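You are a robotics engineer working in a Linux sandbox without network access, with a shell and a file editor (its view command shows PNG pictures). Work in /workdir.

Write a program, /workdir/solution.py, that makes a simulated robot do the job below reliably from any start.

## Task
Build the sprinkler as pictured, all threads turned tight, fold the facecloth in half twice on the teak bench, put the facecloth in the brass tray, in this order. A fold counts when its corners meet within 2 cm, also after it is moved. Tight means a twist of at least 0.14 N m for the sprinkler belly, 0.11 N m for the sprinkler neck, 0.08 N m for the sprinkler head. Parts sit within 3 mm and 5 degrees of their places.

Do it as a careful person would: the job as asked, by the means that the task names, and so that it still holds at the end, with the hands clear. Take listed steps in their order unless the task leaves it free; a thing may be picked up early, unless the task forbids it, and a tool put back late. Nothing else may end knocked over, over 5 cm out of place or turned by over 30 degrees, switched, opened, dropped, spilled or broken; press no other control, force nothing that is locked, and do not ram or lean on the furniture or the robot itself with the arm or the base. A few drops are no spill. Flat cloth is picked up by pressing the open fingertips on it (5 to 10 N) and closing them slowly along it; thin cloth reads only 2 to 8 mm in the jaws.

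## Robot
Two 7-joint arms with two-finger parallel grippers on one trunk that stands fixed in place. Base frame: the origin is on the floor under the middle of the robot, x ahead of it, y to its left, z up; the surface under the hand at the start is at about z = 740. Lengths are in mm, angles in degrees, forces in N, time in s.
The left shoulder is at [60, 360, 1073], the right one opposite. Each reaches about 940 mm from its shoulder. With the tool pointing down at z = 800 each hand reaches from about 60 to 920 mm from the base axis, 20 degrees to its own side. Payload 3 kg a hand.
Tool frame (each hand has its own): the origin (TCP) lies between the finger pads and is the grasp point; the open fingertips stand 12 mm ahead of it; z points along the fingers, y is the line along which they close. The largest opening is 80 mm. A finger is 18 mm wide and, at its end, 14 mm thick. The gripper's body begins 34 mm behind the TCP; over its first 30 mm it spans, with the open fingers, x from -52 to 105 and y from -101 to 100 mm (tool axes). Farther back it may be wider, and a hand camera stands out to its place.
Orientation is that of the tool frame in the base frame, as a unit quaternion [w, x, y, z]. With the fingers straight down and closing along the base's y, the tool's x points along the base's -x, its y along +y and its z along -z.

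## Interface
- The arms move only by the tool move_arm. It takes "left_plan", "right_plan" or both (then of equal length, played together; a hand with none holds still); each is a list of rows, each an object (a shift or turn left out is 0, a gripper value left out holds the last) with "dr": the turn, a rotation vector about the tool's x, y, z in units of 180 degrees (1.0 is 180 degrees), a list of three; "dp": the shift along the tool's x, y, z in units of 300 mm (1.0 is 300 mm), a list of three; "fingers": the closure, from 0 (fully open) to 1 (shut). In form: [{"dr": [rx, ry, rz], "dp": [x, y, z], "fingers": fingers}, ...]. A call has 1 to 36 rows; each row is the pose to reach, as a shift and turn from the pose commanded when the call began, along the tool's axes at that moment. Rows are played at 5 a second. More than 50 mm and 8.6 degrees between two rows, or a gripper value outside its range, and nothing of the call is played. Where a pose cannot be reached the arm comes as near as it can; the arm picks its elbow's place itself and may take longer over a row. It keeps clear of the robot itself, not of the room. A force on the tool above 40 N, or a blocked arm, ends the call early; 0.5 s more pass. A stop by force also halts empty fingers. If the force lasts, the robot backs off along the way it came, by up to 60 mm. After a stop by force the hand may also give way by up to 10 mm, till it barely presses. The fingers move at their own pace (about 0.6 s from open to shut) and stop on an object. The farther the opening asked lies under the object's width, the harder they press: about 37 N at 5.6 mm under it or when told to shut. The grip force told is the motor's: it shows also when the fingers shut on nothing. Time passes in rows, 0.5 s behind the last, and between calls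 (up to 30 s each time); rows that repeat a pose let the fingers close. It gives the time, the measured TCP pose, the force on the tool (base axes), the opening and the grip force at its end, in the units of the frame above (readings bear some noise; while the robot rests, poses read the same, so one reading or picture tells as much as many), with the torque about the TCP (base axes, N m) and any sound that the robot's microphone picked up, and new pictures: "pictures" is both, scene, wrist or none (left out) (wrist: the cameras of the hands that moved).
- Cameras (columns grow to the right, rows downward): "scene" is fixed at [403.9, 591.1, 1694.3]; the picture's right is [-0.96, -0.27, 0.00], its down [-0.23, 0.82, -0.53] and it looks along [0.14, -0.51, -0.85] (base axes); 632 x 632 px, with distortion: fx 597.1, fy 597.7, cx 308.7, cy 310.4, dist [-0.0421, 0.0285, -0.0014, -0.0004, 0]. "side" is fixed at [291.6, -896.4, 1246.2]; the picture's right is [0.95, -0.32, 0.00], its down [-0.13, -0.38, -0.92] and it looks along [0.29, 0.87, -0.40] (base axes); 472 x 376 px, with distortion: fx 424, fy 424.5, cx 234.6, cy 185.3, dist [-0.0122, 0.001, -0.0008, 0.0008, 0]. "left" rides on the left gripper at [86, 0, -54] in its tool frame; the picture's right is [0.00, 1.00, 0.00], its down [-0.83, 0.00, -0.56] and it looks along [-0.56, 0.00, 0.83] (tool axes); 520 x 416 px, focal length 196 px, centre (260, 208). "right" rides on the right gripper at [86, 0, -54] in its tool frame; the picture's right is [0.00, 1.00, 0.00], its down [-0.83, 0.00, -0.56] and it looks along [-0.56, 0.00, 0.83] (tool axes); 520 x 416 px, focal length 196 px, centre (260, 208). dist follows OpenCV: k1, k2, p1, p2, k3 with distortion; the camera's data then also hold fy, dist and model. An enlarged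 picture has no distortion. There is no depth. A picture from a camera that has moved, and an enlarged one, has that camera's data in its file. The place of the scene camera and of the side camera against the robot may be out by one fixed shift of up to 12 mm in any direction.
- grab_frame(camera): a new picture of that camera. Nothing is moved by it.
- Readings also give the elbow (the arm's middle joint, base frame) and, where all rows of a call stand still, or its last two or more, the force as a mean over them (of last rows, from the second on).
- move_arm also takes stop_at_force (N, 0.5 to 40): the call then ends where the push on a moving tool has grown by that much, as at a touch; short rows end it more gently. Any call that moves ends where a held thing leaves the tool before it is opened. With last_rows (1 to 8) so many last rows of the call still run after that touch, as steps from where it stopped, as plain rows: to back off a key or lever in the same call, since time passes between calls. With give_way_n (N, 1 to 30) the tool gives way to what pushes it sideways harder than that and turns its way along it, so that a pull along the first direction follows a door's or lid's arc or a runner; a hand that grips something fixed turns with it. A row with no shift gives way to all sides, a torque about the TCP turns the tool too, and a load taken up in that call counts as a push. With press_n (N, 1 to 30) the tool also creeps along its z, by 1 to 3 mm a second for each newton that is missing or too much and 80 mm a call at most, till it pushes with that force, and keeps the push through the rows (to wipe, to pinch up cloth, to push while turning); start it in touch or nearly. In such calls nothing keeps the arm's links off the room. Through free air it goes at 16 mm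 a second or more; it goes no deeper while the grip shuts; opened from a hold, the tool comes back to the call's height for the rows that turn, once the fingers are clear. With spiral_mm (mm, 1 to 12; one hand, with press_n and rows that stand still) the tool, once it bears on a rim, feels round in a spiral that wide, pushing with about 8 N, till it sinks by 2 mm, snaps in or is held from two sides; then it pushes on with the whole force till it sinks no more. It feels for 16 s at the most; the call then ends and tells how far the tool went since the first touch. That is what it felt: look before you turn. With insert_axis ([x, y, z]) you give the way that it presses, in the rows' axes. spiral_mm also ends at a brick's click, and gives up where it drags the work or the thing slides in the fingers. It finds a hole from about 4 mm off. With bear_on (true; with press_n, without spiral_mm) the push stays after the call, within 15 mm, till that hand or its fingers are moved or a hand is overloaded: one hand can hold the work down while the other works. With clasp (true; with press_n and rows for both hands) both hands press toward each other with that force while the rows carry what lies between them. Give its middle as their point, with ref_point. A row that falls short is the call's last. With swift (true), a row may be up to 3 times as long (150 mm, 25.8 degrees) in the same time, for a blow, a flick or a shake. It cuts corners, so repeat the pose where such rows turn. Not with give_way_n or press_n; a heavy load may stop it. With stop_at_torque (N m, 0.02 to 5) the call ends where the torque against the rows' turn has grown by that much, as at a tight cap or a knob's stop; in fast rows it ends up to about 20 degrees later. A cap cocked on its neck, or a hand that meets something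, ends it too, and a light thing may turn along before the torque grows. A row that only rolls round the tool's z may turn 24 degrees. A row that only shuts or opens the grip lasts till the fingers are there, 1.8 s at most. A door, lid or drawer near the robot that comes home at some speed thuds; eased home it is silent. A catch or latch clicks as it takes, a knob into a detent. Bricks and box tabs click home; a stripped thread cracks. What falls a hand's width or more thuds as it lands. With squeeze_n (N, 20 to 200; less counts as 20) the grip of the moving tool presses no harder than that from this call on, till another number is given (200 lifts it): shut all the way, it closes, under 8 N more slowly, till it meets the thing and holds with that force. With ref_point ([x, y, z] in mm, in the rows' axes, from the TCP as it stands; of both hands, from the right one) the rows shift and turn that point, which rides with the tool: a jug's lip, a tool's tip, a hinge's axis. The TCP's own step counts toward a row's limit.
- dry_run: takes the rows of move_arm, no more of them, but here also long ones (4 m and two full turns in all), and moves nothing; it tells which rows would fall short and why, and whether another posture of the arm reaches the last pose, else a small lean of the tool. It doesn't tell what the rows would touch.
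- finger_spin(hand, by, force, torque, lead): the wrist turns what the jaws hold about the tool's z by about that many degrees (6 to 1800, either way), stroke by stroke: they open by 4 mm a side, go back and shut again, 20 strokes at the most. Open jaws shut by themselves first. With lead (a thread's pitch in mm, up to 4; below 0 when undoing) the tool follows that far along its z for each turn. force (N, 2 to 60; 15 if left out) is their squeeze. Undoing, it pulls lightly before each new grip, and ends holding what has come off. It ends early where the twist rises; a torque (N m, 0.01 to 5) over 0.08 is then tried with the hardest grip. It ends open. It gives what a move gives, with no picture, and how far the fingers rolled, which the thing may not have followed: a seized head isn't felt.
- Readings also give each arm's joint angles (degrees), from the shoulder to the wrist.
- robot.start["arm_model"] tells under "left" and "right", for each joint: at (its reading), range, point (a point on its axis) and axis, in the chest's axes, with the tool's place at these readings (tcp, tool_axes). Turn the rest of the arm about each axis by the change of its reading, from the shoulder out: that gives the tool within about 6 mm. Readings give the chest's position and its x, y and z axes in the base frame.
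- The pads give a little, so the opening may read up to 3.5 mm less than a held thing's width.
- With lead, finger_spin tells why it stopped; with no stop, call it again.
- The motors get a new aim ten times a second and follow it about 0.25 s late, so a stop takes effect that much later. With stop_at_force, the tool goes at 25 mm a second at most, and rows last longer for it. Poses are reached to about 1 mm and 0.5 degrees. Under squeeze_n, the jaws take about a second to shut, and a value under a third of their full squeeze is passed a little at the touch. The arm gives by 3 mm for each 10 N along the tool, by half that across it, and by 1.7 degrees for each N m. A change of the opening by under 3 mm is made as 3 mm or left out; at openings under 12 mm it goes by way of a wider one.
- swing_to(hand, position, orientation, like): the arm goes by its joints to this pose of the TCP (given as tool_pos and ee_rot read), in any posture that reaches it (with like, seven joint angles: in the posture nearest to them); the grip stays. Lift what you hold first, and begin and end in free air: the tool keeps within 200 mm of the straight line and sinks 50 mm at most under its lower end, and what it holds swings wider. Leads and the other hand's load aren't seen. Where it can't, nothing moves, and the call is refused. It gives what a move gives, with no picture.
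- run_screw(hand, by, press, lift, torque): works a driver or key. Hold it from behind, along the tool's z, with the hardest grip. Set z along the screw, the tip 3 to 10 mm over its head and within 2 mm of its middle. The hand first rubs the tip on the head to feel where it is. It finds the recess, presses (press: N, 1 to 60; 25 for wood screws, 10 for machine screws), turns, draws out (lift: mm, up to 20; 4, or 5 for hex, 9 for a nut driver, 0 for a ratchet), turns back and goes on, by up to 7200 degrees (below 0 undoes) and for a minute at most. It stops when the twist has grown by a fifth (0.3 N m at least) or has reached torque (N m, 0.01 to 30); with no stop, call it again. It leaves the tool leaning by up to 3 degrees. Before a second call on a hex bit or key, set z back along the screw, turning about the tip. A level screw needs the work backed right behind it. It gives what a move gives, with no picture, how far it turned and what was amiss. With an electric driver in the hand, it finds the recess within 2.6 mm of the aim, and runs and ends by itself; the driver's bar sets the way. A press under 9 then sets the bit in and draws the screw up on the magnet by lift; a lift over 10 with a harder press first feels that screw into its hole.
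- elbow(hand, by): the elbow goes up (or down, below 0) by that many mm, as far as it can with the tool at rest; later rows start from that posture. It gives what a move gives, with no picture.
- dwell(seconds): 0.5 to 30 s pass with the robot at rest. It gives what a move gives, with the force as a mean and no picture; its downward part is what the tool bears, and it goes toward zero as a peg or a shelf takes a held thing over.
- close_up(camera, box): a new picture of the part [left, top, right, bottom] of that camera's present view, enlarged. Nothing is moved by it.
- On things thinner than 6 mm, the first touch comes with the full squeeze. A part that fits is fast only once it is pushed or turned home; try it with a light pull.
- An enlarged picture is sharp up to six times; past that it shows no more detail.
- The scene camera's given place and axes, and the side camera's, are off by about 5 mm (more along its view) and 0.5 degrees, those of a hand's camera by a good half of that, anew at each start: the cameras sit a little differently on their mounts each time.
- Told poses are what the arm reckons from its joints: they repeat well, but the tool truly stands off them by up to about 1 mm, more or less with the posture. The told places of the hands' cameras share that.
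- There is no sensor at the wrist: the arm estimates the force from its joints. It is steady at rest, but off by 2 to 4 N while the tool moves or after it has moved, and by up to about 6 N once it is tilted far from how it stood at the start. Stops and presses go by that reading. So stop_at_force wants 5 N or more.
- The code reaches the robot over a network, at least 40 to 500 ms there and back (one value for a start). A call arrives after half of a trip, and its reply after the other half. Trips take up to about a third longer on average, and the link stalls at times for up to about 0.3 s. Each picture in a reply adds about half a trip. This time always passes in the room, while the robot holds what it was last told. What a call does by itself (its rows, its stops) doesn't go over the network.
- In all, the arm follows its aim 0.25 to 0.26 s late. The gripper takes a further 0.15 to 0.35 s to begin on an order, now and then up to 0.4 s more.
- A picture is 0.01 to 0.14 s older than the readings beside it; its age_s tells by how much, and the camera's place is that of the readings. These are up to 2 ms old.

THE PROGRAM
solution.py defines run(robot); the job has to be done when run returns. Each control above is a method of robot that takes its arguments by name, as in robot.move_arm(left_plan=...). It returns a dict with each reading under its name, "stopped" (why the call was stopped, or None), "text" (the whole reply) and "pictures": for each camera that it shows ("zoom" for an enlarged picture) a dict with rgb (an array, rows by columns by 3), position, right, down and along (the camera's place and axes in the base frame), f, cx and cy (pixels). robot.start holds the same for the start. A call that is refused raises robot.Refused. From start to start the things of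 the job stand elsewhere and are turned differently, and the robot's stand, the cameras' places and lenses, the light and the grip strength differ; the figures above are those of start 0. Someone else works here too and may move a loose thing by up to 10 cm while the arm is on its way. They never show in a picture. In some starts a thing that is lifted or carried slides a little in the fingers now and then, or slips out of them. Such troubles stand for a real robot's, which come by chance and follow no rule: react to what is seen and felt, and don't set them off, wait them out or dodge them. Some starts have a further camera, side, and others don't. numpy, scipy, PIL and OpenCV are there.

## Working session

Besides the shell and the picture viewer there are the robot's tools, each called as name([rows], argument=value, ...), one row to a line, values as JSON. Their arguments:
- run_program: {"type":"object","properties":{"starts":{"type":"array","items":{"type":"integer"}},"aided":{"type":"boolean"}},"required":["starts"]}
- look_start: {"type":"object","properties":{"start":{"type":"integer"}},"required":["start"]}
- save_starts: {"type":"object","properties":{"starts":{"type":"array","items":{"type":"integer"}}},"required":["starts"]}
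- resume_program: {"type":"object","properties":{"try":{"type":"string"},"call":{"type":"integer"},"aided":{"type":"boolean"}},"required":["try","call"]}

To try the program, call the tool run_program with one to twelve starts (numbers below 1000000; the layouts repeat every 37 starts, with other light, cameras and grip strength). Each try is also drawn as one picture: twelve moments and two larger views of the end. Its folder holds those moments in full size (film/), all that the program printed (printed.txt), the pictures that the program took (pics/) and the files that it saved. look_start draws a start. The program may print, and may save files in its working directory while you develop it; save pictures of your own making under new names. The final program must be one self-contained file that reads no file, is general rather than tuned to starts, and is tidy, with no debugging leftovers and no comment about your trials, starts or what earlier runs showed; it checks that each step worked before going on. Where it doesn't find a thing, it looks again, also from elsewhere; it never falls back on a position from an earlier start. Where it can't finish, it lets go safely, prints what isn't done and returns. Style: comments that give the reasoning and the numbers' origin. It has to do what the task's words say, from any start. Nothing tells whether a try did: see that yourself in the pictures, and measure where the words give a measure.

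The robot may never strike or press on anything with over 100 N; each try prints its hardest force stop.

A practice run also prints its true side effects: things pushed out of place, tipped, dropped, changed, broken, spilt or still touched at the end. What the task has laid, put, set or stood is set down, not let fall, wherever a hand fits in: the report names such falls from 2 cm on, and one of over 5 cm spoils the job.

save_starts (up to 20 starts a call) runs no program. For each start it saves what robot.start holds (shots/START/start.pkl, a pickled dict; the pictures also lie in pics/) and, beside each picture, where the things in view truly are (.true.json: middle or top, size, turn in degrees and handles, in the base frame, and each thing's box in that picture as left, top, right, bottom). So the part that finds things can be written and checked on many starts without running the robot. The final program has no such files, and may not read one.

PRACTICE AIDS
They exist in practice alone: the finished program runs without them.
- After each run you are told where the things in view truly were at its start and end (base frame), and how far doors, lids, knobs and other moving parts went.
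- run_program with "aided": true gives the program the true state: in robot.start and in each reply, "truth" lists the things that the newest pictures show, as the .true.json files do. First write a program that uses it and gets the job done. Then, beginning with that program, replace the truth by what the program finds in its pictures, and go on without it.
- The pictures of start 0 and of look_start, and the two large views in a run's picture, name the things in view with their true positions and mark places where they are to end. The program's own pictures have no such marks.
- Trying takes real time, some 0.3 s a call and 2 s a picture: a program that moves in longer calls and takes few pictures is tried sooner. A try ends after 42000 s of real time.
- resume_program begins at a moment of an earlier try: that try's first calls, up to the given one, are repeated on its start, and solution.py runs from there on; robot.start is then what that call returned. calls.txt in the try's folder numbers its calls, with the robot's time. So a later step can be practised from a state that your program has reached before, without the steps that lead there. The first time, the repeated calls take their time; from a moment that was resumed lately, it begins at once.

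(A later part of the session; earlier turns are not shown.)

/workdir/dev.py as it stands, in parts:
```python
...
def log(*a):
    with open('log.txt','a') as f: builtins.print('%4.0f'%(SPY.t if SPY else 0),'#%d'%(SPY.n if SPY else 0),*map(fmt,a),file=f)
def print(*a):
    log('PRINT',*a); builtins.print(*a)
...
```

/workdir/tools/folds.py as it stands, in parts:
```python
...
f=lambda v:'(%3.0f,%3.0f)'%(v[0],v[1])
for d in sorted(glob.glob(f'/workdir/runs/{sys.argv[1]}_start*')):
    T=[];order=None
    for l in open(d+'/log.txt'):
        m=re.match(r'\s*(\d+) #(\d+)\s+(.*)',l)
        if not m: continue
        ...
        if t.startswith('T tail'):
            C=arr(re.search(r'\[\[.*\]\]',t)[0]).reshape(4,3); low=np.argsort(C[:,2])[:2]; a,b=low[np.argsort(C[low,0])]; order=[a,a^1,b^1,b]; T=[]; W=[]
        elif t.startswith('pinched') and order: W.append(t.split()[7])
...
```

run_program(starts=[25,11,28,24,4,6,9,22,0,20,12,31], aided=true)

```text
start 25: the program ran to its end; ended at 284 s after 121 calls; force stops 0; side effects: none; picture: runs/048_start25/film.png
truly, at the start (base frame, mm): sprinkler foot middle [484.0, 198.0, 769.0], turned -126.0 degrees; sieve thimble middle [329.0, 326.0, 762.0], turned -64.0 degrees; petal collar middle [319.0, 159.0, 755.0], turned 60.0 degrees; sprinkler belly middle [508.0, 325.0, 786.0], turned -86.0 degrees; sprinkler neck middle [432.0, 328.0, 761.0], turned -98.0 degrees; sprinkler head middle [343.0, 236.0, 763.0], turned -142.0 degrees; facecloth middle [603.0, -352.0, 760.0], its own corners [[580.0, -253.0, 772.0], [670.0, -261.0, 743.0], [661.0, -296.0, 749.0], [484.0, -370.0, 751.0]], 28% lying open; teak bench top [633.0, 128.0, 740.0], turned -90.0 degrees; towel tray top [448.0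, -40.0, 744.0], turned -74.0 degrees; sprinkler leaflet middle [780.0, 196.0, 873.0], turned -76.0 degrees; sprinkler board middle [412.0, 263.0, 745.0], turned -86.0 degrees; brass tray middle [448.0, -40.0, 749.0], turned -74.0 degrees
truly, at the end (base frame, mm): sprinkler foot middle [484.0, 198.0, 769.0], turned -126.0 degrees; sieve thimble middle [329.0, 326.0, 762.0], turned -64.0 degrees; petal collar middle [319.0, 159.0, 755.0], turned 60.0 degrees; sprinkler belly middle [508.0, 325.0, 786.0], turned -86.0 degrees; sprinkler neck middle [432.0, 328.0, 761.0], turned -98.0 degrees; sprinkler head middle [343.0, 236.0, 763.0], turned -142.0 degrees; facecloth middle [439.0, -53.0, 755.0], its own corners [[345.0, -5.0, 771.0], [326.0, -4.0, 752.0], [341.0, 4.0, 750.0], [348.0, 3.0, 747.0]], 27% lying open; teak bench top [633.0, 128.0, 740.0], turned -90.0 degrees; towel tray top [448.0, -40.0, 744.0], turned -74.0 degrees; brass tray middle [448.0, -40.0, 749.0], turned -74.0 degrees; sprinkler leaflet middle [780.0, 196.0, 873.0], turned -76.0 degrees; sprinkler board middle [412.0, 263.0, 745.0], turned -86.0 degrees

start 11: the program ran to its end; ended at 356 s after 149 calls; force stops 0; side effects: none; picture: runs/048_start11/film.png
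truly, at the start (base frame, mm): sprinkler foot middle [416.0, 247.0, 769.0], turned 89.0 degrees; sieve thimble middle [275.0, 377.0, 749.0], turned 77.0 degrees; petal collar middle [345.0, 300.0, 755.0], turned 78.0 degrees; sprinkler belly middle [560.0, 372.0, 776.0], turned 62.0 degrees; sprinkler neck middle [486.0, 349.0, 761.0], turned 49.0 degrees; sprinkler head middle [248.0, 256.0, 753.0], turned -29.0 degrees; facecloth middle [504.0, -325.0, 761.0], its own corners [[499.0, -218.0, 770.0], [587.0, -252.0, 743.0], [562.0, -296.0, 749.0], [380.0, -331.0, 747.0]], 26% lying open; teak bench top [633.0, 178.0, 740.0], turned -90.0 degrees; towel tray top [452.0, -3.0, 744.0], turned -86.0 degrees; sprinkler board middle [438.0, 307.0, 745.0], turned -90.0 degrees; sprinkler leaflet middle [791.0, 184.0, 873.0], turned -91.0 degrees; brass tray middle [452.0, -3.0, 749.0], turned -86.0 degrees
truly, at the end (base frame, mm): sprinkler foot middle [416.0, 247.0, 769.0], turned 89.0 degrees; sieve thimble middle [275.0, 377.0, 749.0], turned 77.0 degrees; petal collar middle [345.0, 300.0, 755.0], turned 78.0 degrees; sprinkler belly middle [560.0, 372.0, 776.0], turned 62.0 degrees; sprinkler neck middle [486.0, 349.0, 761.0], turned 49.0 degrees; sprinkler head middle [248.0, 256.0, 753.0], turned -29.0 degrees; facecloth middle [442.0, -15.0, 756.0], its own corners [[349.0, 51.0, 751.0], [357.0, 49.0, 777.0], [382.0, 52.0, 754.0], [360.0, 59.0, 756.0]], 26% lying open; teak bench top [633.0, 178.0, 740.0], turned -90.0 degrees; towel tray top [452.0, -3.0, 744.0], turned -86.0 degrees; brass tray middle [452.0, -3.0, 749.0], turned -86.0 degrees; sprinkler leaflet middle [791.0, 184.0, 873.0], turned -91.0 degrees; sprinkler board middle [438.0, 307.0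, 745.0], turned -90.0 degrees

start 28: the program ran to its end; ended at 750 s after 275 calls; force stops 0; side effects: none; picture: runs/048_start28/film.png
truly, at the start (base frame, mm): sprinkler foot middle [608.0, 149.0, 769.0], turned -88.0 degrees; sieve thimble middle [441.0, 326.0, 752.0], turned 93.0 degrees; petal collar middle [500.0, 202.0, 755.0], turned 129.0 degrees; sprinkler belly middle [706.0, 241.0, 776.0], turned -84.0 degrees; sprinkler neck middle [602.0, 255.0, 761.0], turned 78.0 degrees; sprinkler head middle [527.0, 62.0, 753.0], turned 100.0 degrees; facecloth middle [663.0, -466.0, 762.0], its own corners [[642.0, -361.0, 770.0], [731.0, -375.0, 743.0], [721.0, -416.0, 749.0], [546.0, -491.0, 748.0]], 26% lying open; teak bench top [783.0, 78.0, 740.0], turned -90.0 degrees; towel tray top [603.0, -103.0, 744.0], turned -104.0 degrees; sprinkler board middle [586.0, 211.0, 745.0], turned -88.0 degrees; brass tray middle [603.0, -103.0, 749.0], turned -104.0 degrees; sprinkler leaflet middle [904.0, 132.0, 873.0], turned -94.0 degrees
truly, at the end (base frame, mm): sprinkler foot middle [608.0, 149.0, 769.0], turned -88.0 degrees; sieve thimble middle [441.0, 326.0, 752.0], turned 93.0 degrees; petal collar middle [500.0, 202.0, 755.0], turned 129.0 degrees; sprinkler belly middle [706.0, 241.0, 776.0], turned -84.0 degrees; sprinkler neck middle [602.0, 255.0, 761.0], turned 78.0 degrees; sprinkler head middle [527.0, 62.0, 753.0], turned 100.0 degrees; facecloth middle [509.0, -345.0, 752.0], its own corners [[446.0, -255.0, 748.0], [449.0, -256.0, 743.0], [437.0, -255.0, 764.0], [424.0, -255.0, 747.0]], 27% lying open; teak bench top [783.0, 78.0, 740.0], turned -90.0 degrees; towel tray top [603.0, -103.0, 744.0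], turned -104.0 degrees; sprinkler board middle [586.0, 211.0, 745.0], turned -88.0 degrees; brass tray middle [603.0, -103.0, 749.0], turned -104.0 degrees
Facecloth: its edge did not come to lie straight
Facecloth: no corner trailed
Facecloth: its layers did not match

start 24: the program ran to its end; ended at 261 s after 107 calls; force stops 0; side effects: none; picture: runs/048_start24/film.png
truly, at the start (base frame, mm): sprinkler foot middle [603.0, 161.0, 769.0], turned -86.0 degrees; sieve thimble middle [473.0, 315.0, 762.0], turned 81.0 degrees; petal collar middle [520.0, 194.0, 755.0], turned -91.0 degrees; sprinkler belly middle [699.0, 233.0, 776.0], turned 47.0 degrees; sprinkler neck middle [575.0, 251.0, 761.0], turned 111.0 degrees; sprinkler head middle [452.0, 208.0, 763.0], turned 163.0 degrees; facecloth middle [718.0, -418.0, 760.0], its own corners [[652.0, -339.0, 772.0], [733.0, -302.0, 743.0], [764.0, -351.0, 743.0], [622.0, -501.0, 749.0]], 29% lying open; teak bench top [783.0, 78.0, 740.0], turned -90.0 degrees; towel tray top [585.0, -97.0, 744.0], turned -110.0 degrees; sprinkler board middle [579.0, 222.0, 745.0], turned -86.0 degrees; sprinkler leaflet middle [929.0, 87.0, 873.0], turned -89.0 degrees; brass tray middle [585.0, -97.0, 749.0], turned -110.0 degrees
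truly, at the end (base frame, mm): sprinkler foot middle [603.0, 161.0, 769.0], turned -86.0 degrees; sieve thimble middle [473.0, 315.0, 762.0], turned 81.0 degrees; petal collar middle [520.0, 194.0, 755.0], turned -91.0 degrees; sprinkler belly middle [699.0, 233.0, 776.0], turned 47.0 degrees; sprinkler neck middle [575.0, 251.0, 761.0], turned 111.0 degrees; sprinkler head middle [452.0, 208.0, 763.0], turned 163.0 degrees; facecloth middle [757.0, -470.0, 768.0], its own corners [[820.0, -556.0, 777.0], [789.0, -488.0, 832.0], [645.0, -410.0, 746.0], [781.0, -482.0, 742.0]], 18% lying open; teak bench top [783.0, 78.0, 740.0], turned -90.0 degrees; towel tray top [585.0, -97.0, 744.0], turned -110.0 degrees; sprinkler board middle [579.0, 222.0, 745.0], turned -86.0 degrees; yellow t-shirt middle [801.0, -928.0, 766.0], its own corners (two of the hem, then the upper outer ends) [[818.0, -936.0, 741.0], [784.0, -878.0, 741.0], [762.0, -841.0, 745.0], [867.0, -1001.0, 741.0]], the middle of its top edge [800.0, -813.0, 741.0], 24% lying open
Facecloth: it lies too near the tray's rim
Facecloth: it lies too near the tray's rim
Facecloth: no corner trailed

start 4: the program ran to its end; ended at 313 s after 127 calls; force stops 0; side effects: none; picture: runs/048_start4/film.png
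truly, at the start (base frame, mm): sprinkler foot middle [492.0, 117.0, 769.0], turned -73.0 degrees; sieve thimble middle [352.0, 147.0, 752.0], turned -178.0 degrees; petal collar middle [316.0, 86.0, 745.0], turned -83.0 degrees; sprinkler belly middle [499.0, 199.0, 776.0], turned -107.0 degrees; sprinkler neck middle [566.0, 136.0, 761.0], turned 146.0 degrees; sprinkler head middle [383.0, 317.0, 755.0], turned 179.0 degrees; facecloth middle [583.0, -523.0, 760.0], its own corners [[561.0, -424.0, 773.0], [649.0, -425.0, 743.0], [645.0, -484.0, 747.0], [464.0, -555.0, 746.0]], 29% lying open; teak bench top [683.0, 28.0, 740.0], turned -90.0 degrees; towel tray top [462.0, -83.0, 744.0], turned -91.0 degrees; sprinkler board middle [509.0, 153.0, 745.0], turned -89.0 degrees; brass tray middle [462.0, -83.0, 749.0], turned -91.0 degrees; sprinkler leaflet middle [817.0, 83.0, 873.0], turned -84.0 degrees
truly, at the end (base frame, mm): sprinkler foot middle [492.0, 117.0, 769.0], turned -73.0 degrees; sieve thimble middle [352.0, 147.0, 752.0], turned -178.0 degrees; petal collar middle [316.0, 86.0, 745.0], turned -83.0 degrees; sprinkler belly middle [499.0, 199.0, 776.0], turned -107.0 degrees; sprinkler neck middle [566.0, 136.0, 761.0], turned 146.0 degrees; sprinkler head middle [383.0, 317.0, 755.0], turned 179.0 degrees; facecloth middle [462.0, -86.0, 757.0], its own corners [[369.0, -22.0, 780.0], [372.0, -24.0, 749.0], [382.0, -17.0, 747.0], [399.0, -10.0, 752.0]], 28% lying open; teak bench top [683.0, 28.0, 740.0], turned -90.0 degrees; towel tray top [462.0, -83.0, 744.0], turned -91.0 degrees; brass tray middle [462.0, -83.0, 749.0], turned -91.0 degrees; sprinkler board middle [509.0, 153.0, 745.0], turned -89.0 degrees; sprinkler leaflet middle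 [817.0, 83.0, 873.0], turned -84.0 degrees

start 6: the program ran to its end; ended at 428 s after 163 calls; force stops 0; side effects: none; picture: runs/048_start6/film.png
truly, at the start (base frame, mm): sprinkler foot middle [455.0, 189.0, 769.0], turned -79.0 degrees; sieve thimble middle [414.0, 325.0, 762.0], turned -113.0 degrees; petal collar middle [330.0, 249.0, 751.0], turned -127.0 degrees; sprinkler belly middle [611.0, 78.0, 767.0], turned 135.0 degrees; sprinkler neck middle [508.0, 297.0, 761.0], turned -180.0 degrees; sprinkler head middle [368.0, 174.0, 763.0], turned 104.0 degrees; facecloth middle [554.0, -396.0, 761.0], its own corners [[540.0, -287.0, 768.0], [630.0, -316.0, 743.0], [617.0, -357.0, 747.0], [434.0, -398.0, 751.0]], 27% lying open; teak bench top [683.0, 128.0, 740.0], turned -90.0 degrees; towel tray top [488.0, -48.0, 744.0], turned -93.0 degrees; sprinkler board middle [488.0, 257.0, 745.0], turned -90.0 degrees; brass tray middle [488.0, -48.0, 749.0], turned -93.0 degrees; sprinkler leaflet middle [826.0, 209.0, 873.0], turned -88.0 degrees
truly, at the end (base frame, mm): sprinkler foot middle [455.0, 189.0, 769.0], turned -79.0 degrees; sieve thimble middle [414.0, 325.0, 762.0], turned -113.0 degrees; petal collar middle [330.0, 249.0, 751.0], turned -127.0 degrees; sprinkler belly middle [611.0, 78.0, 767.0], turned 136.0 degrees; sprinkler neck middle [508.0, 297.0, 761.0], turned -180.0 degrees; sprinkler head middle [368.0, 174.0, 763.0], turned 104.0 degrees; facecloth middle [478.0, -60.0, 755.0], its own corners [[387.0, 19.0, 750.0], [403.0, 19.0, 770.0], [407.0, 16.0, 747.0], [400.0, 23.0, 751.0]], 27% lying open; teak bench top [683.0, 128.0, 740.0], turned -90.0 degrees; towel tray top [488.0, -48.0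, 744.0], turned -93.0 degrees; brass tray middle [488.0, -48.0, 749.0], turned -93.0 degrees; sprinkler board middle [488.0, 257.0, 745.0], turned -90.0 degrees; sprinkler leaflet middle [826.0, 209.0, 873.0], turned -88.0 degrees

start 9: the program ran to its end; ended at 627 s after 248 calls; force stops 0; side effects: none; picture: runs/048_start9/film.png
truly, at the start (base frame, mm): sprinkler foot middle [577.0, 184.0, 769.0], turned -15.0 degrees; sieve thimble middle [527.0, 280.0, 762.0], turned -18.0 degrees; petal collar middle [434.0, 223.0, 752.0], turned 155.0 degrees; sprinkler belly middle [697.0, 212.0, 776.0], turned -81.0 degrees; sprinkler neck middle [696.0, 153.0, 761.0], turned -38.0 degrees; sprinkler head middle [427.0, 300.0, 753.0], turned -108.0 degrees; facecloth middle [730.0, -378.0, 760.0], its own corners [[729.0, -265.0, 765.0], [814.0, -305.0, 743.0], [790.0, -355.0, 748.0], [614.0, -367.0, 748.0]], 28% lying open; teak bench top [783.0, 78.0, 740.0], turned -90.0 degrees; towel tray top [619.0, -31.0, 744.0], turned -90.0 degrees; sprinkler board middle [588.0, 207.0, 745.0], turned -90.0 degrees; brass tray middle [619.0, -31.0, 749.0], turned -90.0 degrees; sprinkler leaflet middle [941.0, 63.0, 873.0], turned -105.0 degrees
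truly, at the end (base frame, mm): sprinkler foot middle [577.0, 184.0, 769.0], turned -15.0 degrees; sieve thimble middle [527.0, 280.0, 762.0], turned -18.0 degrees; petal collar middle [434.0, 223.0, 752.0], turned 155.0 degrees; sprinkler belly middle [697.0, 212.0, 776.0], turned -81.0 degrees; sprinkler neck middle [696.0, 153.0, 761.0], turned -38.0 degrees; sprinkler head middle [427.0, 300.0, 753.0], turned -108.0 degrees; facecloth middle [506.0, -294.0, 753.0], its own corners [[441.0, -204.0, 749.0], [448.0, -203.0, 743.0], [430.0, -204.0, 765.0], [432.0, -199.0, 755.0]], 26% lying open; teak bench top [783.0, 78.0, 740.0], turned -90.0 degrees; towel tray top [619.0, -31.0, 744.0], turned -90.0 degrees; sprinkler board middle [588.0, 207.0, 745.0], turned -90.0 degrees; brass tray middle [619.0, -31.0, 749.0], turned -90.0 degrees
Facecloth: its layers did not match
Facecloth: no corner trailed
Facecloth: its layers did not match

start 22: the program ran to its end; ended at 574 s after 241 calls; force stops 0; side effects: none; picture: runs/048_start22/film.png
truly, at the start (base frame, mm): sprinkler foot middle [613.0, 191.0, 769.0], turned 102.0 degrees; sieve thimble middle [476.0, 377.0, 752.0], turned -174.0 degrees; petal collar middle [451.0, 311.0, 755.0], turned -26.0 degrees; sprinkler belly middle [634.0, 291.0, 776.0], turned 128.0 degrees; sprinkler neck middle [552.0, 290.0, 761.0], turned 44.0 degrees; sprinkler head middle [483.0, 157.0, 763.0], turned 32.0 degrees; facecloth middle [652.0, -429.0, 761.0], its own corners [[619.0, -316.0, 768.0], [718.0, -334.0, 743.0], [704.0, -375.0, 751.0], [538.0, -450.0, 749.0]], 26% lying open; teak bench top [783.0, 128.0, 740.0], turned -90.0 degrees; towel tray top [586.0, -40.0, 744.0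], turned -98.0 degrees; sprinkler board middle [574.0, 258.0, 745.0], turned -88.0 degrees; brass tray middle [586.0, -40.0, 749.0], turned -98.0 degrees; sprinkler leaflet middle [941.0, 172.0, 873.0], turned -77.0 degrees
truly, at the end (base frame, mm): sprinkler foot middle [613.0, 191.0, 769.0], turned 102.0 degrees; sieve thimble middle [476.0, 377.0, 752.0], turned -174.0 degrees; petal collar middle [451.0, 311.0, 755.0], turned -26.0 degrees; sprinkler belly middle [634.0, 291.0, 776.0], turned 128.0 degrees; sprinkler neck middle [552.0, 290.0, 761.0], turned 44.0 degrees; sprinkler head middle [483.0, 157.0, 763.0], turned 32.0 degrees; facecloth middle [764.0, -429.0, 761.0], its own corners [[786.0, -542.0, 744.0], [775.0, -453.0, 822.0], [584.0, -448.0, 747.0], [794.0, -513.0, 743.0]], 31% lying open; teak bench top [783.0, 128.0, 740.0], turned -90.0 degrees; towel tray top [586.0, -40.0, 744.0], turned -98.0 degrees; sprinkler board middle [574.0, 258.0, 745.0], turned -88.0 degrees; yellow t-shirt middle [801.0, -878.0, 766.0], its own corners (two of the hem, then the upper outer ends) [[818.0, -886.0, 741.0], [784.0, -828.0, 741.0], [762.0, -791.0, 745.0], [867.0, -951.0, 741.0]], the middle of its top edge [800.0, -763.0, 741.0], 24% lying open
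Facecloth: its layers did not match
Facecloth: its edge did not stay straight
Facecloth: no corner trailed

start 0: the program ran to its end; ended at 670 s after 250 calls; force stops 0; side effects: none; picture: runs/048_start0/film.png
truly, at the start (base frame, mm): sprinkler foot middle [561.0, 246.0, 769.0], turned -93.0 degrees; sieve thimble middle [386.0, 296.0, 752.0], turned -10.0 degrees; petal collar middle [432.0, 211.0, 755.0], turned 95.0 degrees; sprinkler belly middle [661.0, 228.0, 776.0], turned -63.0 degrees; sprinkler neck middle [553.0, 377.0, 804.0], turned -93.0 degrees; sprinkler head middle [491.0, 414.0, 763.0], turned 14.0 degrees; facecloth middle [634.0, -340.0, 760.0], its own corners [[616.0, -240.0, 772.0], [704.0, -246.0, 743.0], [710.0, -295.0, 743.0], [515.0, -354.0, 746.0]], 29% lying open; teak bench top [733.0, 178.0, 740.0], turned -90.0 degrees; towel tray top [544.0, -3.0, 744.0], turned -78.0 degrees; sprinkler board middle [544.0, 309.0, 745.0], turned -93.0 degrees; brass tray middle [544.0, -3.0, 749.0], turned -78.0 degrees; sprinkler leaflet middle [873.0, 217.0, 873.0], turned -99.0 degrees
truly, at the end (base frame, mm): sprinkler foot middle [561.0, 246.0, 769.0], turned -93.0 degrees; sieve thimble middle [386.0, 296.0, 752.0], turned -10.0 degrees; petal collar middle [432.0, 211.0, 755.0], turned 95.0 degrees; sprinkler belly middle [661.0, 228.0, 776.0], turned -63.0 degrees; sprinkler neck middle [553.0, 377.0, 804.0], turned -93.0 degrees; sprinkler head middle [491.0, 414.0, 763.0], turned 14.0 degrees; facecloth middle [557.0, -325.0, 746.0], its own corners [[392.0, -202.0, 743.0], [390.0, -200.0, 748.0], [756.0, -318.0, 743.0], [766.0, -338.0, 744.0]], 52% lying open; teak bench top [733.0, 178.0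, 740.0], turned -90.0 degrees; towel tray top [544.0, -3.0, 744.0], turned -78.0 degrees; sprinkler board middle [544.0, 309.0, 745.0], turned -93.0 degrees; sprinkler leaflet middle [873.0, 217.0, 873.0], turned -99.0 degrees; brass tray middle [544.0, -3.0, 749.0], turned -78.0 degrees
Facecloth: its layers did not match
Facecloth: its halves fell the wrong way round
Facecloth: its layers did not match

start 20: the program ran to its end; ended at 333 s after 156 calls; force stops 0; side effects: none; picture: runs/048_start20/film.png
truly, at the start (base frame, mm): sprinkler foot middle [527.0, 263.0, 769.0], turned -62.0 degrees; sieve thimble middle [371.0, 403.0, 762.0], turned 82.0 degrees; petal collar middle [334.0, 346.0, 755.0], turned -121.0 degrees; sprinkler belly middle [571.0, 362.0, 786.0], turned -90.0 degrees; sprinkler neck middle [453.0, 315.0, 761.0], turned -87.0 degrees; sprinkler head middle [334.0, 250.0, 763.0], turned 69.0 degrees; facecloth middle [662.0, -319.0, 761.0], its own corners [[640.0, -210.0, 769.0], [729.0, -224.0, 743.0], [719.0, -263.0, 749.0], [544.0, -341.0, 747.0]], 28% lying open; teak bench top [683.0, 178.0, 740.0], turned -90.0 degrees; towel tray top [489.0, 12.0, 744.0], turned -70.0 degrees; sprinkler board middle [471.0, 308.0, 745.0], turned -90.0 degrees; sprinkler leaflet middle [830.0, 147.0, 873.0], turned -83.0 degrees; brass tray middle [489.0, 12.0, 749.0], turned -70.0 degrees
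truly, at the end (base frame, mm): sprinkler foot middle [527.0, 263.0, 769.0], turned -62.0 degrees; sieve thimble middle [371.0, 403.0, 762.0], turned 82.0 degrees; petal collar middle [334.0, 346.0, 755.0], turned -121.0 degrees; sprinkler belly middle [571.0, 362.0, 786.0], turned -90.0 degrees; sprinkler neck middle [453.0, 315.0, 761.0], turned -87.0 degrees; sprinkler head middle [334.0, 250.0, 763.0], turned 69.0 degrees; facecloth middle [484.0, 1.0, 757.0], its own corners [[367.0, 33.0, 747.0], [378.0, 34.0, 763.0], [401.0, 47.0, 747.0], [379.0, 44.0, 747.0]], 27% lying open; teak bench top [683.0, 178.0, 740.0], turned -90.0 degrees; towel tray top [489.0, 12.0, 744.0], turned -70.0 degrees; brass tray middle [489.0, 12.0, 749.0], turned -70.0 degrees; sprinkler leaflet middle [830.0, 147.0, 873.0], turned -83.0 degrees; sprinkler board middle [471.0, 308.0, 745.0], turned -90.0 degrees

start 12: the program ran to its end; ended at 726 s after 286 calls; force stops 0; side effects: none; picture: runs/048_start12/film.png
truly, at the start (base frame, mm): sprinkler foot middle [460.0, 154.0, 769.0], turned 162.0 degrees; sieve thimble middle [349.0, 272.0, 762.0], turned -113.0 degrees; petal collar middle [545.0, 327.0, 750.0], turned 149.0 degrees; sprinkler belly middle [597.0, 175.0, 776.0], turned 95.0 degrees; sprinkler neck middle [449.0, 240.0, 761.0], turned -167.0 degrees; sprinkler head middle [343.0, 118.0, 763.0], turned 119.0 degrees; facecloth middle [591.0, -431.0, 761.0], its own corners [[513.0, -338.0, 764.0], [612.0, -318.0, 743.0], [612.0, -373.0, 750.0], [495.0, -483.0, 743.0]], 28% lying open; teak bench top [683.0, 78.0, 740.0], turned -90.0 degrees; towel tray top [496.0, -64.0, 744.0], turned -81.0 degrees; sprinkler board middle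 [488.0, 207.0, 745.0], turned -90.0 degrees; brass tray middle [496.0, -64.0, 749.0], turned -81.0 degrees; sprinkler leaflet middle [827.0, 47.0, 873.0], turned -98.0 degrees
truly, at the end (base frame, mm): sprinkler foot middle [460.0, 154.0, 769.0], turned 162.0 degrees; sieve thimble middle [349.0, 272.0, 762.0], turned -113.0 degrees; petal collar middle [545.0, 327.0, 750.0], turned 149.0 degrees; sprinkler belly middle [597.0, 175.0, 776.0], turned 95.0 degrees; sprinkler neck middle [449.0, 240.0, 761.0], turned -167.0 degrees; sprinkler head middle [343.0, 118.0, 763.0], turned 119.0 degrees; facecloth middle [494.0, -75.0, 758.0], its own corners [[396.0, -23.0, 754.0], [398.0, -21.0, 747.0], [411.0, -16.0, 783.0], [387.0, -38.0, 751.0]], 26% lying open; teak bench top [683.0, 78.0, 740.0], turned -90.0 degrees; towel tray top [496.0, -64.0, 744.0], turned -81.0 degrees; brass tray middle [496.0, -64.0, 749.0], turned -81.0 degrees; sprinkler leaflet middle [827.0, 47.0, 873.0], turned -98.0 degrees; sprinkler board middle [488.0, 207.0, 745.0], turned -90.0 degrees
Facecloth: its layers did not match

start 31: the program ran to its end; ended at 961 s after 427 calls; force stops 1, the hardest at 40 N; side effects: none; picture: runs/048_start31/film.png
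truly, at the start (base frame, mm): sprinkler foot middle [493.0, 297.0, 769.0], turned 72.0 degrees; sieve thimble middle [463.0, 401.0, 762.0], turned -18.0 degrees; petal collar middle [380.0, 209.0, 755.0], turned 128.0 degrees; sprinkler belly middle [614.0, 334.0, 776.0], turned -25.0 degrees; sprinkler neck middle [527.0, 372.0, 804.0], turned -89.0 degrees; sprinkler head middle [388.0, 386.0, 763.0], turned -163.0 degrees; facecloth middle [652.0, -316.0, 760.0], its own corners [[578.0, -232.0, 768.0], [665.0, -201.0, 743.0], [690.0, -255.0, 746.0], [556.0, -398.0, 750.0]], 29% lying open; teak bench top [733.0, 178.0, 740.0], turned -90.0 degrees; towel tray top [550.0, 25.0, 744.0], turned -74.0 degrees; sprinkler board middle [523.0, 304.0, 745.0], turned -89.0 degrees; brass tray middle [550.0, 25.0, 749.0], turned -74.0 degrees; sprinkler leaflet middle [848.0, 244.0, 873.0], turned -93.0 degrees
truly, at the end (base frame, mm): sprinkler foot middle [493.0, 297.0, 769.0], turned 72.0 degrees; sieve thimble middle [463.0, 401.0, 762.0], turned -18.0 degrees; petal collar middle [380.0, 209.0, 755.0], turned 128.0 degrees; sprinkler belly middle [614.0, 334.0, 776.0], turned -25.0 degrees; sprinkler neck middle [527.0, 372.0, 804.0], turned -89.0 degrees; sprinkler head middle [388.0, 386.0, 763.0], turned -163.0 degrees; facecloth middle [462.0, -256.0, 753.0], its own corners [[398.0, -164.0, 771.0], [401.0, -171.0, 743.0], [409.0, -167.0, 746.0], [413.0, -173.0, 743.0]], 26% lying open; teak bench top [733.0, 178.0, 740.0], turned -90.0 degrees; towel tray top [550.0, 25.0, 744.0], turned -74.0 degrees; sprinkler board middle [523.0, 304.0, 745.0], turned -89.0 degrees; brass tray middle [550.0, 25.0, 749.0], turned -74.0 degrees; sprinkler leaflet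 middle [848.0, 244.0, 873.0], turned -93.0 degrees
Facecloth: the scoops missed a layer
Facecloth: its layers did not match
Facecloth: the scoops missed a layer
```

```bash
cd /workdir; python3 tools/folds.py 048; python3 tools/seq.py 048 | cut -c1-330
```

```text
  0 2301 #116 n( -1, -6) f(-10,  0)
  0 0123 #247 n( -2, -2) f(-16,-15)
 11 2301 #113 n(  0, -3) f(-10, -1) | 7.8 #126 (  0, -2)(-16,  6)( -2,  7) 18 | 14.2 #146 (-22, -8)(-33, -1)(-25,  1) 33
 12 2301 #123 n(  0, 12) f(-11, -1) | 9.4 #136 ( -2,  5)(-21, 12)(-11,  9) 24 | 14.1 #156 (-163, 10)(-178, 13)(-173, 13) 178
 12 1032 #248 n(  0,  2) f(-13,  0) | 8.3 #261 (  1,  2)( -9, 16)( 24, -3) 38 | 17.9 #283 ( -2,  2)(-14, 15)( 13, -3) 32
 20 2301 #118 n( -3, -6) f(-11, -1) | 8.8 #131 ( -4, -5)(-19,  2)( -8,  3) 19 | 14.7 #153 (-21, -5)(-36,  2)(-26,  4) 36
 22 3210 # 91 n( -1,  9) f(-11, -8) | 6.5 #104 ( -2, -1)(-27, 12)(-10, 17) 30 |  #109 ( -2, -2)(-28,  8)(-12, 15) 29
 25 3210 # 83 n( -5, -1) f(-11, -8) | 8.6 #96 ( -6, -4)(-25,  4)( -8,  6) 25 | 14.5 #118 ( -6, -2)(-23,  1)( -5,  7) 23
 28 1032 #259 n( -2, -2) f(-12, -2) | 8 #272 ( -3,  0)(-24,  7)(-12,  3) 25
 31 2301 #110 n( -2, -4) f(-11,  0) | 8.2 #123 ( -2, -4)(-12,  1)(  0,  1) 12 | 10.3 #140 (-21, -6)(-30, -5)(-21, -4) 30 | 8.9 #150 (-12, -5)(-22, -3)(-10, -3) 22
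 31 1032 #264 n( -1, -1) f(-14,  1) | 9.1 #277 ( -4,  2)(-13,  0)( -3,  1) 13
 31 3210 #376 n(  0, -2) f( -8, -4) | 8.6 #389 ( -2, -4)(-23,  4)( -9,  5) 23 | 11.4 #406 ( -7, -4)(-27,  0)(-16, -3) 27 | 13 #416 ( -5, -7)( -9,  1)(-16, -7) 17
  4 3210 # 89 n( -2,  7) f(-12,  2) | 8 #102 ( -4,  0)(-23, 16)(-12, 12) 28 |  #109 ( -4, -1)(-25, 13)(-13, 11) 28 | 15.2 #124 (-17,  7)(-27, 14)(-30, 12) 32
  6 2301 #115 n( -1, -6) f(-11, -2) | 7.8 #128 ( -3, -6)(-19, -2)( -4, -1) 19 | 11.1 #145 ( -8, -7)(-20, -5)( -6, -5) 21 | 14.1 #160 ( -7, -6)(-20, -2)( -4, -2) 20
  9 3210 # 91 n( -3,  6) f(-13, -8)
  9 1032 #232 n( -1,  5) f(-25, -5) | 8.2 #245 ( -6,  3)(-16,  2)(-16,  7) 17
== 048_start0
 #13 Hinf/0.98 c1 R8.6 trail(36,41,0.96) c3 L6.5 #40 3rd(281,-62,0.99,s0.16) c0 R7.3 span346 t(74,15|382|.85,.97) t(42,17|392|.98,.96) t(44,21|392|.99,.98) L4.2 R4.2 t(18,21|380|.97,.93) t(19,-0|357|.71,.98) t(1,-8|394|.99,.98) t(3,-5|396|.98,.98) L4.2 R4.4 t(29,32|395|.99,.97) P => its layers did not match 284s
 #121 H0/-0 R4.7 #139 H45/0.93 c1 !#146[stopped in row 6 (right hand): the held thing left the tool; ] R3.9 trail(22,32,0.95) c3 L7 #167 3rd(301,-23,0.99,s0) => its halves fell the wrong way round 426s
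 #175 H90/0.88 c2 R4.7 trail(18,-3,0.97) c0 L4.9 #206 3rd(297,-47,0.99,s0.18) c3 R7.3 span377 t(28,20|395|.98,.98) t(30,21|395|.98,.98) L7.5 R4.2 t(30,31|394|.98,.98) P => its layers did not match 666s
== 048_start11
 #15 Hinf/0.98 c1 R7.2 trail(25,41,0.96) c3 L6.7 #42 3rd(278,-69,0.99,s0.15) c0 R6.8 span350 t(73,20|382|.89,.98) t(53,25|392|.97,.97) t(55,29|395|.98,.97) L6.7 R6.5 t(26,23|383|.87,.96) t(1,26|394|.98,.98) t(3,27|392|.98,.98) L6.1 R6.1 t(23,28|392|.98,.98) P R7.8 P P R14.2 P => DONE 352s
== 048_start12
 #15 Hinf/1 c1 R9.3 !#27[right : row 1] trail(30,-64,0.92) c3 L13.3 #46 3rd(300,-17,0.99,s0.07) c0 R6.6 span379 t(99,38|325|.11,.95) t(92,32|309|.03,.96) t(99,29|342|.27,.96) t(93,27|395|.99,.97) t(93,34|396|.99,.96) L8.3 R6.9 t(28,8|398|.97,.98) t(28,9|397|.98,.98) L7.2 R7.4 t(26,25|398|.98,.96) P R9.4 P P R14.1 P => its layers
 #161 H0/-0 R6.2 #179 H45/0.93 c3 R7.7 !#190[right : row 1] trail(13,-12,0.96) c1 L7.8 #207 3rd(304,-45,0.99,s0.19) c2 R7 span381 t(28,21|396|.97,.98) t(28,23|397|.98,.99) L8.3 R6.6 t(34,21|397|.97,.98) P R8.3 P P R17.9 P => DONE 722s
== 048_start20
 #15 Hinf/0.97 c1 R7.6 trail(16,-3,0.99) c3 L7.6 #42 3rd(294,-38,0.98,s0.16) c0 R8.3 span356 t(64,24|388|.95,.97) t(64,25|388|.97,.97) L7.8 R6.2 t(65,27|379|.9,.87) t(92,3|391|.77,.98) t(15,-0|350|.8,.98) t(7,-4|393|.98,.98) t(9,-2|393|.98,.98) L4.3 R6.6 t(33,30|396|.98,.98) P R8.8 P P R14.7 P => DONE 331s
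== 048_start22
 #13 Hinf/1 c1 R4.7 trail(39,72,0.96) c3 L4.7 #40 3rd(280,-72,0.99,s0.15) c0 R6 span346 t(74,23|385|.84,.97) t(51,34|386|.74,.97) t(20,31|396|.97,.98) t(23,31|397|.98,.97) L4.2 R4.2 t(39,24|396|.97,.98) P R6.5 P P => its layers did not match 228s
 #114 H0/-0 R6.5 #132 H45/0.95 c2 !#139[stopped in row 8 (right hand): the held thing left the tool; ] R6.2 trail(3,15,0.97) c0 L4.7 #160 3rd(287,-48,0.99,s0.18) c3 R7.5 span356 t(79,41|394|.98,.98) t(81,41|394|.98,.98) L4.2 R2.9 t(82,43|391|.95,.93) => its edge did not stay straight 443s
 #202 H0/0 R3.9 #222 H45/0.84 c0 R7.3 trail(-76,37,0.35) => no corner trailed 555s
== 048_start24
 #13 Hinf/1 c1 R6.8 !#25[right : row 1] trail(41,-61,0.73) c3 => it lies too near the tray's rim 68s
 #38 H60/0.6 c3 => it lies too near the tray's rim 92s
 #48 H0/0 R6 #66 H45/0.59 R6.4 #86 H45/0.66 c1(20) R14.4 trail(108,-109,0.31) => no corner trailed 246s
== 048_start25
 #15 Hinf/0.99 c1 R4.3 trail(19,-6,0.99) c3 L6.6 #42 3rd(292,-51,0.98,s0.14) c0 R6.3 span344 t(65,13|399|.98,.97) t(65,17|398|.98,.98) L4.3 R4.3 t(33,20|397|.97,.97) P R8.6 P P R14.5 P => DONE 281s
== 048_start28
 #13 Hinf/1 c1 R7.4 trail(50,77,0.94) c3(9) L8.6 #40 3rd(270,-60,0.98,s0.17) c0 R7 span335 t(88,25|384|.79,.97) t(56,25|374|.75,.96) t(29,21|378|.96,.73) t(32,0|398|.84,.98) t(16,4|393|.67,.97) => its edge did not come to lie straight 176s
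 #85 H0/-0 R5.5 #103 H45/0.58 R4.8 #121 H45/0.62 c0(140) R8.6 trail(219,47,0.36) => no corner trailed 358s
 #143 H0/-0 R4.2 #161 H45/0.88 c2 R4.8 !#172[right : row 1] trail(24,-4,0.97) c0 L7.8 #192 3rd(304,-50,0.94,s0.19) c3 R7.2 span374 t(26,20|395|.96,.98) t(26,20|395|.97,.99) L6.3 R4 t(27,-1|380|.83,.98) t(-4,-3|394|.98,.98) t(-1,-0|394|.98,.99) L6.7 R4.2 t(38,30|394|.95,.97) P R8 P => its layers did not match 746s
== 048_start31
 #15 Hinf/1 c1 R6.2 !#27[right : row 1] trail(30,-58,0.89) c3 L6.5 #44 3rd(307,-38,1,s0.18) c0 R6.1 span377 t(25,15|397|.98,.98) t(25,17|396|.99,.99) L4.2 R3.7 t(22,9|380|.74,.98) t(-1,5|394|.97,.97) t(1,7|394|.98,.98) L6.1 R4.2 t(28,27|395|.98,.98) P R8.2 P P R10.3 P R8.9 P !#154[stopped in row 8 (right hand): the force on the 
 #164 H0/-0 R4.1 #184 H45/0.71 c3(14) R3 c3 R6.2 !#203[right : row 1] trail(27,-79,0.75) c1 L4.6 #223 3rd(303,-22,0.99,s0.13) c2 R6.1 span370 t(26,22|396|.98,.98) t(28,22|395|.99,.98) L5.3 R4.2 t(19,24|394|.98,.97) P R9.1 P P => its layers did not match 627s
 #287 H0/-0 R6.8 #307 H45/0.84 c1 R7.9 trail(30,-21,0.98) c3 L6.8 #334 3rd(309,-30,0.97,s0.18) c0 R7.1 span379 t(35,26|395|.98,.97) t(37,27|395|.98,.98) L6 R4.2 t(25,24|393|.98,.97) P R8.6 P P R11.4 P R13 P R10.9 => the scoops missed a layer 958s
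== 048_start4
 #15 Hinf/0.98 c1 R6.4 trail(39,70,0.96) c3 L5.6 #42 3rd(278,-71,0.99,s0.15) c0 R7.2 span343 t(79,19|382|.83,.97) t(50,24|393|.99,.98) t(52,26|395|.98,.98) L6.4 R6.4 t(34,24|395|.96,.98) P R8 P P R15.2 P => DONE 309s
== 048_start6
 #15 Hinf/0.99 c1 R5.9 trail(24,9,0.98) c3 L6.3 #42 3rd(289,-42,1,s0.16) c0 R6.3 span348 t(76,18|388|.87,.97) t(51,16|376|.98,.81) t(56,2|400|.99,.98) t(57,5|399|.99,.98) L4.1 R4.1 t(45,28|397|.98,.98) t(45,29|398|.99,.98) L4.1 R4.1 t(26,26|397|.99,.99) P R7.8 P P R11.1 P R14.1 P => DONE 424s
== 048_start9
 #13 Hinf/0.97 c1 R7.2 trail(35,48,0.96) c3 L7.2 #40 3rd(282,-63,0.99,s0.17) c0 R6.3 span351 t(87,24|386|.81,.96) t(59,29|384|.78,.97) t(36,17|392|.98,.95) t(37,24|393|.97,.96) L4.2 R6.1 t(37,24|397|.98,.98) P => its layers did not match 218s
 #96 H0/-0 R0 R4.2 #121 H45/0.81 c3 R8.7 !#132[right : row 1] trail(-76,37,0.35) => no corner trailed 328s
 #143 H0/-0 R7 #163 H45/0.88 c3(31) !#170[stopped in row 7 (right hand): the held thing left the tool; ] R8.4 trail(48,-1,0.97) c1 L4.2 #191 3rd(328,8,0.96,s0.18) c2 R7.2 span378 t(22,37|395|.98,.97) t(24,38|398|.98,.98) L6.1 R4.4 t(35,29|396|.96,.98) P R8.2 P => its layers did not match 624s
```

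```bash
cd /workdir && cat > tools/f2.py <<'EOF'
# f2.py RUN: corners (near-low absolute; near-top, far-top, far-low relative) through fold 2 and the carry
import sys,glob,re,numpy as np
def arr(s): return np.array([float(x) if x not in('-','') else 0 for x in re.sub(r'[\[\]]','',s).split(' ')])
f=lambda v:'(%3.0f,%3.0f,%2.0f)'%tuple(v)
for d in sorted(glob.glob(f'/workdir/runs/{sys.argv[1]}_start*')):
    if sys.argv[2:] and d.split('start')[1] not in sys.argv[2:]: continue
    order=None
    for l in open(d+'/log.txt'):
        m=re.match(r'\s*(\d+) #(\d+)\s+(.*)',l)
        if not m: continue
        n,t=m[2],m[3]
        if t.startswith('T tail'):
            C=arr(re.search(r'\[\[.*\]\]',t)[0]).reshape(4,3); low=np.argsort(C[:,2])[:2]; a,b=low[np.argsort(C[low,0])]; order=[a,a^1,b^1,b]; w=''
        elif t.startswith('piece'): p=re.sub(r'\.\d\b','',t[6:])
        elif t.startswith('pinched') and order: w=' '.join(t.split()[4:])
        elif t.startswith('T ') and order and t.split()[1] in('piece','scooped','arch','lifted','down'):
            C=arr(re.search(r'\[\[.*\]\]',t)[0]).reshape(4,3)[order]; k=t.split()[1]
            print(d.split('start')[1],'#'+n,k[:5],*map(f,C),p if k=='piece' else w if k=='scooped' else '')
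EOF
python3 tools/f2.py 048 11 20 25 4 6
```

```text
11 #113 piece ( -2,  3, 3) ( -2, -0, 8) (386,  3,12) (396,  4, 7) [[-4 1] [393 -0] [-6 137] [400 138]] 0.99 L [397 406] W [136 138]
11 #118 scoop (  8, -1, 3) (  8, -5, 8) (369,  2,33) (361,  7, 5) 17.1 -2 w 7.8
11 #120 arch (  8, -1, 3) (  8, -5, 8) (196,  0,162) (193,  6,133) 
11 #126 piece (  7, -2, 3) (  7, -4, 9) ( -9,  4,12) (  5,  5,28) [[-5 -0] [199 -8] [1 138] [197 135]] 1 L [204 196] W [138 143]
11 #131 piece ( 12, -2, 3) ( 12, -4, 9) ( -4,  4,12) ( 10,  5,28) [[-1 1] [204 -1] [1 138] [197 142]] 1 L [205 196] W [137 143]
11 #136 scoop ( 44,  2, 3) ( 49, -6,16) ( 49,  2,11) ( 49,  5,55) 21.4 -2.5 w 14.2
11 #138 lifte (166,  6,201) (170, -5,220) (170,  3,215) (171,  5,259) 
11 #146 piece ( 35, 12,14) ( 13,  4,16) (  2, 11,11) ( 10, 13,37) [[-2 4] [196 21] [-10 145] [186 161]] 0.99 L [198 196] W [141 140]
20 #118 piece ( -1,  3, 3) ( -4, -3, 7) (386,  1, 9) (397,  2, 3) [[-6 -2] [393 -1] [-5 135] [401 136]] 1 L [399 406] W [137 137]
20 #123 scoop ( 11,  0, 3) (  7, -4, 7) (371,  2,33) (363,  5, 4) 17 -2 w 8.8
20 #125 arch ( 11,  0, 3) (  7, -4, 7) (196,  2,161) (194,  6,132) 
20 #131 piece ( 10,  1, 3) (  6, -4, 8) ( -9,  3,14) (  2,  4,28) [[-4 0] [200 -8] [2 139] [199 135]] 1 L [204 197] W [139 143]
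20 #138 piece ( 14,  1, 3) ( 10, -4, 8) ( -5,  3,14) (  6,  4,28) [[-2 0] [204 -2] [1 139] [198 141]] 1 L [206 197] W [139 143]
20 #143 scoop ( 46,  7, 9) ( 47, -2,14) ( 46,  4,14) ( 43,  8,54) 21.5 -2.8 w 14.7
20 #145 lifte (170,  6,215) (172, -3,220) (170,  3,219) (166,  6,259) 
20 #153 piece ( 30,  9, 7) (  9,  4, 7) ( -6, 11, 7) (  4, 13,23) [[1 12] [205 22] [-13 146] [189 160]] 0.98 L [204 202] W [133 138]
25 #83 piece (  1,  4, 3) ( -4,  3, 8) (386, -2, 9) (397,  6, 3) [[-8 0] [394 -3] [-6 135] [404 133]] 1 L [402 410] W [135 136]
25 #88 scoop ( 13,  1, 3) (  8, -1, 8) (372,  6,36) (366, 10, 4) 16.8 -2.6 w 8.6
25 #90 arch ( 13,  1, 3) (  8, -1, 8) (195,  6,165) (195, 10,132) 
25 #96 piece ( 13,  1, 3) (  7, -3, 8) (-12,  5,10) (  5,  7,25) [[-5 3] [198 -12] [6 140] [200 136]] 0.99 L [203 194] W [137 148]
25 #103 piece ( 18, -1, 3) ( 13, -5, 8) ( -8,  1,10) ( 10,  5,25) [[-1 3] [203 0] [3 139] [197 145]] 1 L [204 194] W [136 145]
25 #108 scoop ( 45, -2, 2) ( 45, -5,12) ( 38,  3, 3) ( 42,  4,53) 21.5 -3.5 w 14.5
25 #110 lifte (169, -2,207) (168, -5,218) (161,  4,209) (164,  4,259) 
25 #118 piece ( 15,  2, 7) (  9, -0,10) ( -8,  3,12) ( 10,  9,31) [[-1 6] [195 24] [-11 142] [184 163]] 0.99 L [196 195] W [136 139]
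4 #89 piece ( -1,  3, 3) ( -3, 10, 8) (383,  5,12) (395,  3, 3) [[-11 6] [392 -0] [-6 138] [398 137]] 1 L [403 404] W [132 137]
4 #94 scoop ( 15, -6, 3) ( 12,  0, 8) (366,  6,38) (368,  5, 4) 16.6 -2.9 w 8
4 #96 arch ( 15, -6, 3) ( 12,  0, 8) (192,  6,167) (198,  3,135) 
4 #102 piece ( 15, -7, 3) ( 11, -7, 8) ( -8,  9,13) (  3,  5,24) [[-4 1] [199 -15] [8 142] [203 131]] 0.98 L [203 195] W [141 146]
4 #109 piece ( 20, -6, 3) ( 16, -7, 8) ( -5,  7,13) (  7,  5,24) [[-1 3] [202 -1] [2 143] [198 144]] 0.99 L [203 196] W [140 145]
4 #114 scoop ( 51, -4, 7) ( 48, -8,10) ( 48,  3, 7) ( 43,  0,53) 21.7 -3.8 w 15.2
4 #116 lifte (175, -5,211) (170, -9,214) (171,  3,213) (165,  1,260) 
4 #124 piece ( 36,  1,12) ( 19,  8, 7) (  9, 15, 9) (  6, 13,40) [[-6 5] [210 14] [2 146] [198 152]] 1 L [216 196] W [141 138]
6 #115 piece (  0,  2, 3) ( -1, -4, 8) (388,  2, 9) (399,  4, 3) [[-3 -5] [395 1] [-5 132] [402 136]] 1 L [398 407] W [137 135]
6 #120 scoop ( 10,  4, 3) (  7, -2, 8) (371,  2,33) (363,  4, 4) 17 -2.7 w 7.8
6 #122 arch ( 10,  4, 3) (  7, -2, 8) (197,  3,162) (194,  6,132) 
6 #128 piece ( 10,  4, 3) (  7, -2, 9) ( -9,  2,12) (  6,  3,29) [[-5 -3] [199 -7] [-0 135] [195 136]] 1 L [204 195] W [138 143]
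6 #135 piece ( 15,  8, 3) ( 11,  1, 9) ( -4,  5,12) ( 11,  6,29) [[-0 1] [204 0] [3 138] [198 143]] 1 L [204 195] W [137 143]
6 #140 scoop ( 46, 11, 6) ( 52, -0,15) ( 51,  4, 9) ( 50,  6,55) 21.4 -2.9 w 11.1
6 #145 piece ( 16,  9, 3) (  8,  2, 7) ( -4,  4, 7) ( 10,  4,27) [[2 -1] [201 -3] [2 138] [197 140]] 1 L [199 195] W [139 143]
6 #150 scoop ( 52, 10, 4) ( 49,  1, 8) ( 48,  8, 4) ( 36,  5,48) 22.2 -6.7 w 14.1
6 #152 lifte (174, 11,213) (171,  2,217) (171,  8,212) (158,  6,256) 
6 #160 piece ( 15, 13, 7) (  8,  7,11) ( -5, 11,10) ( 11, 11,30) [[0 6] [197 26] [-14 146] [186 166]] 1 L [197 200] W [140 140]
```

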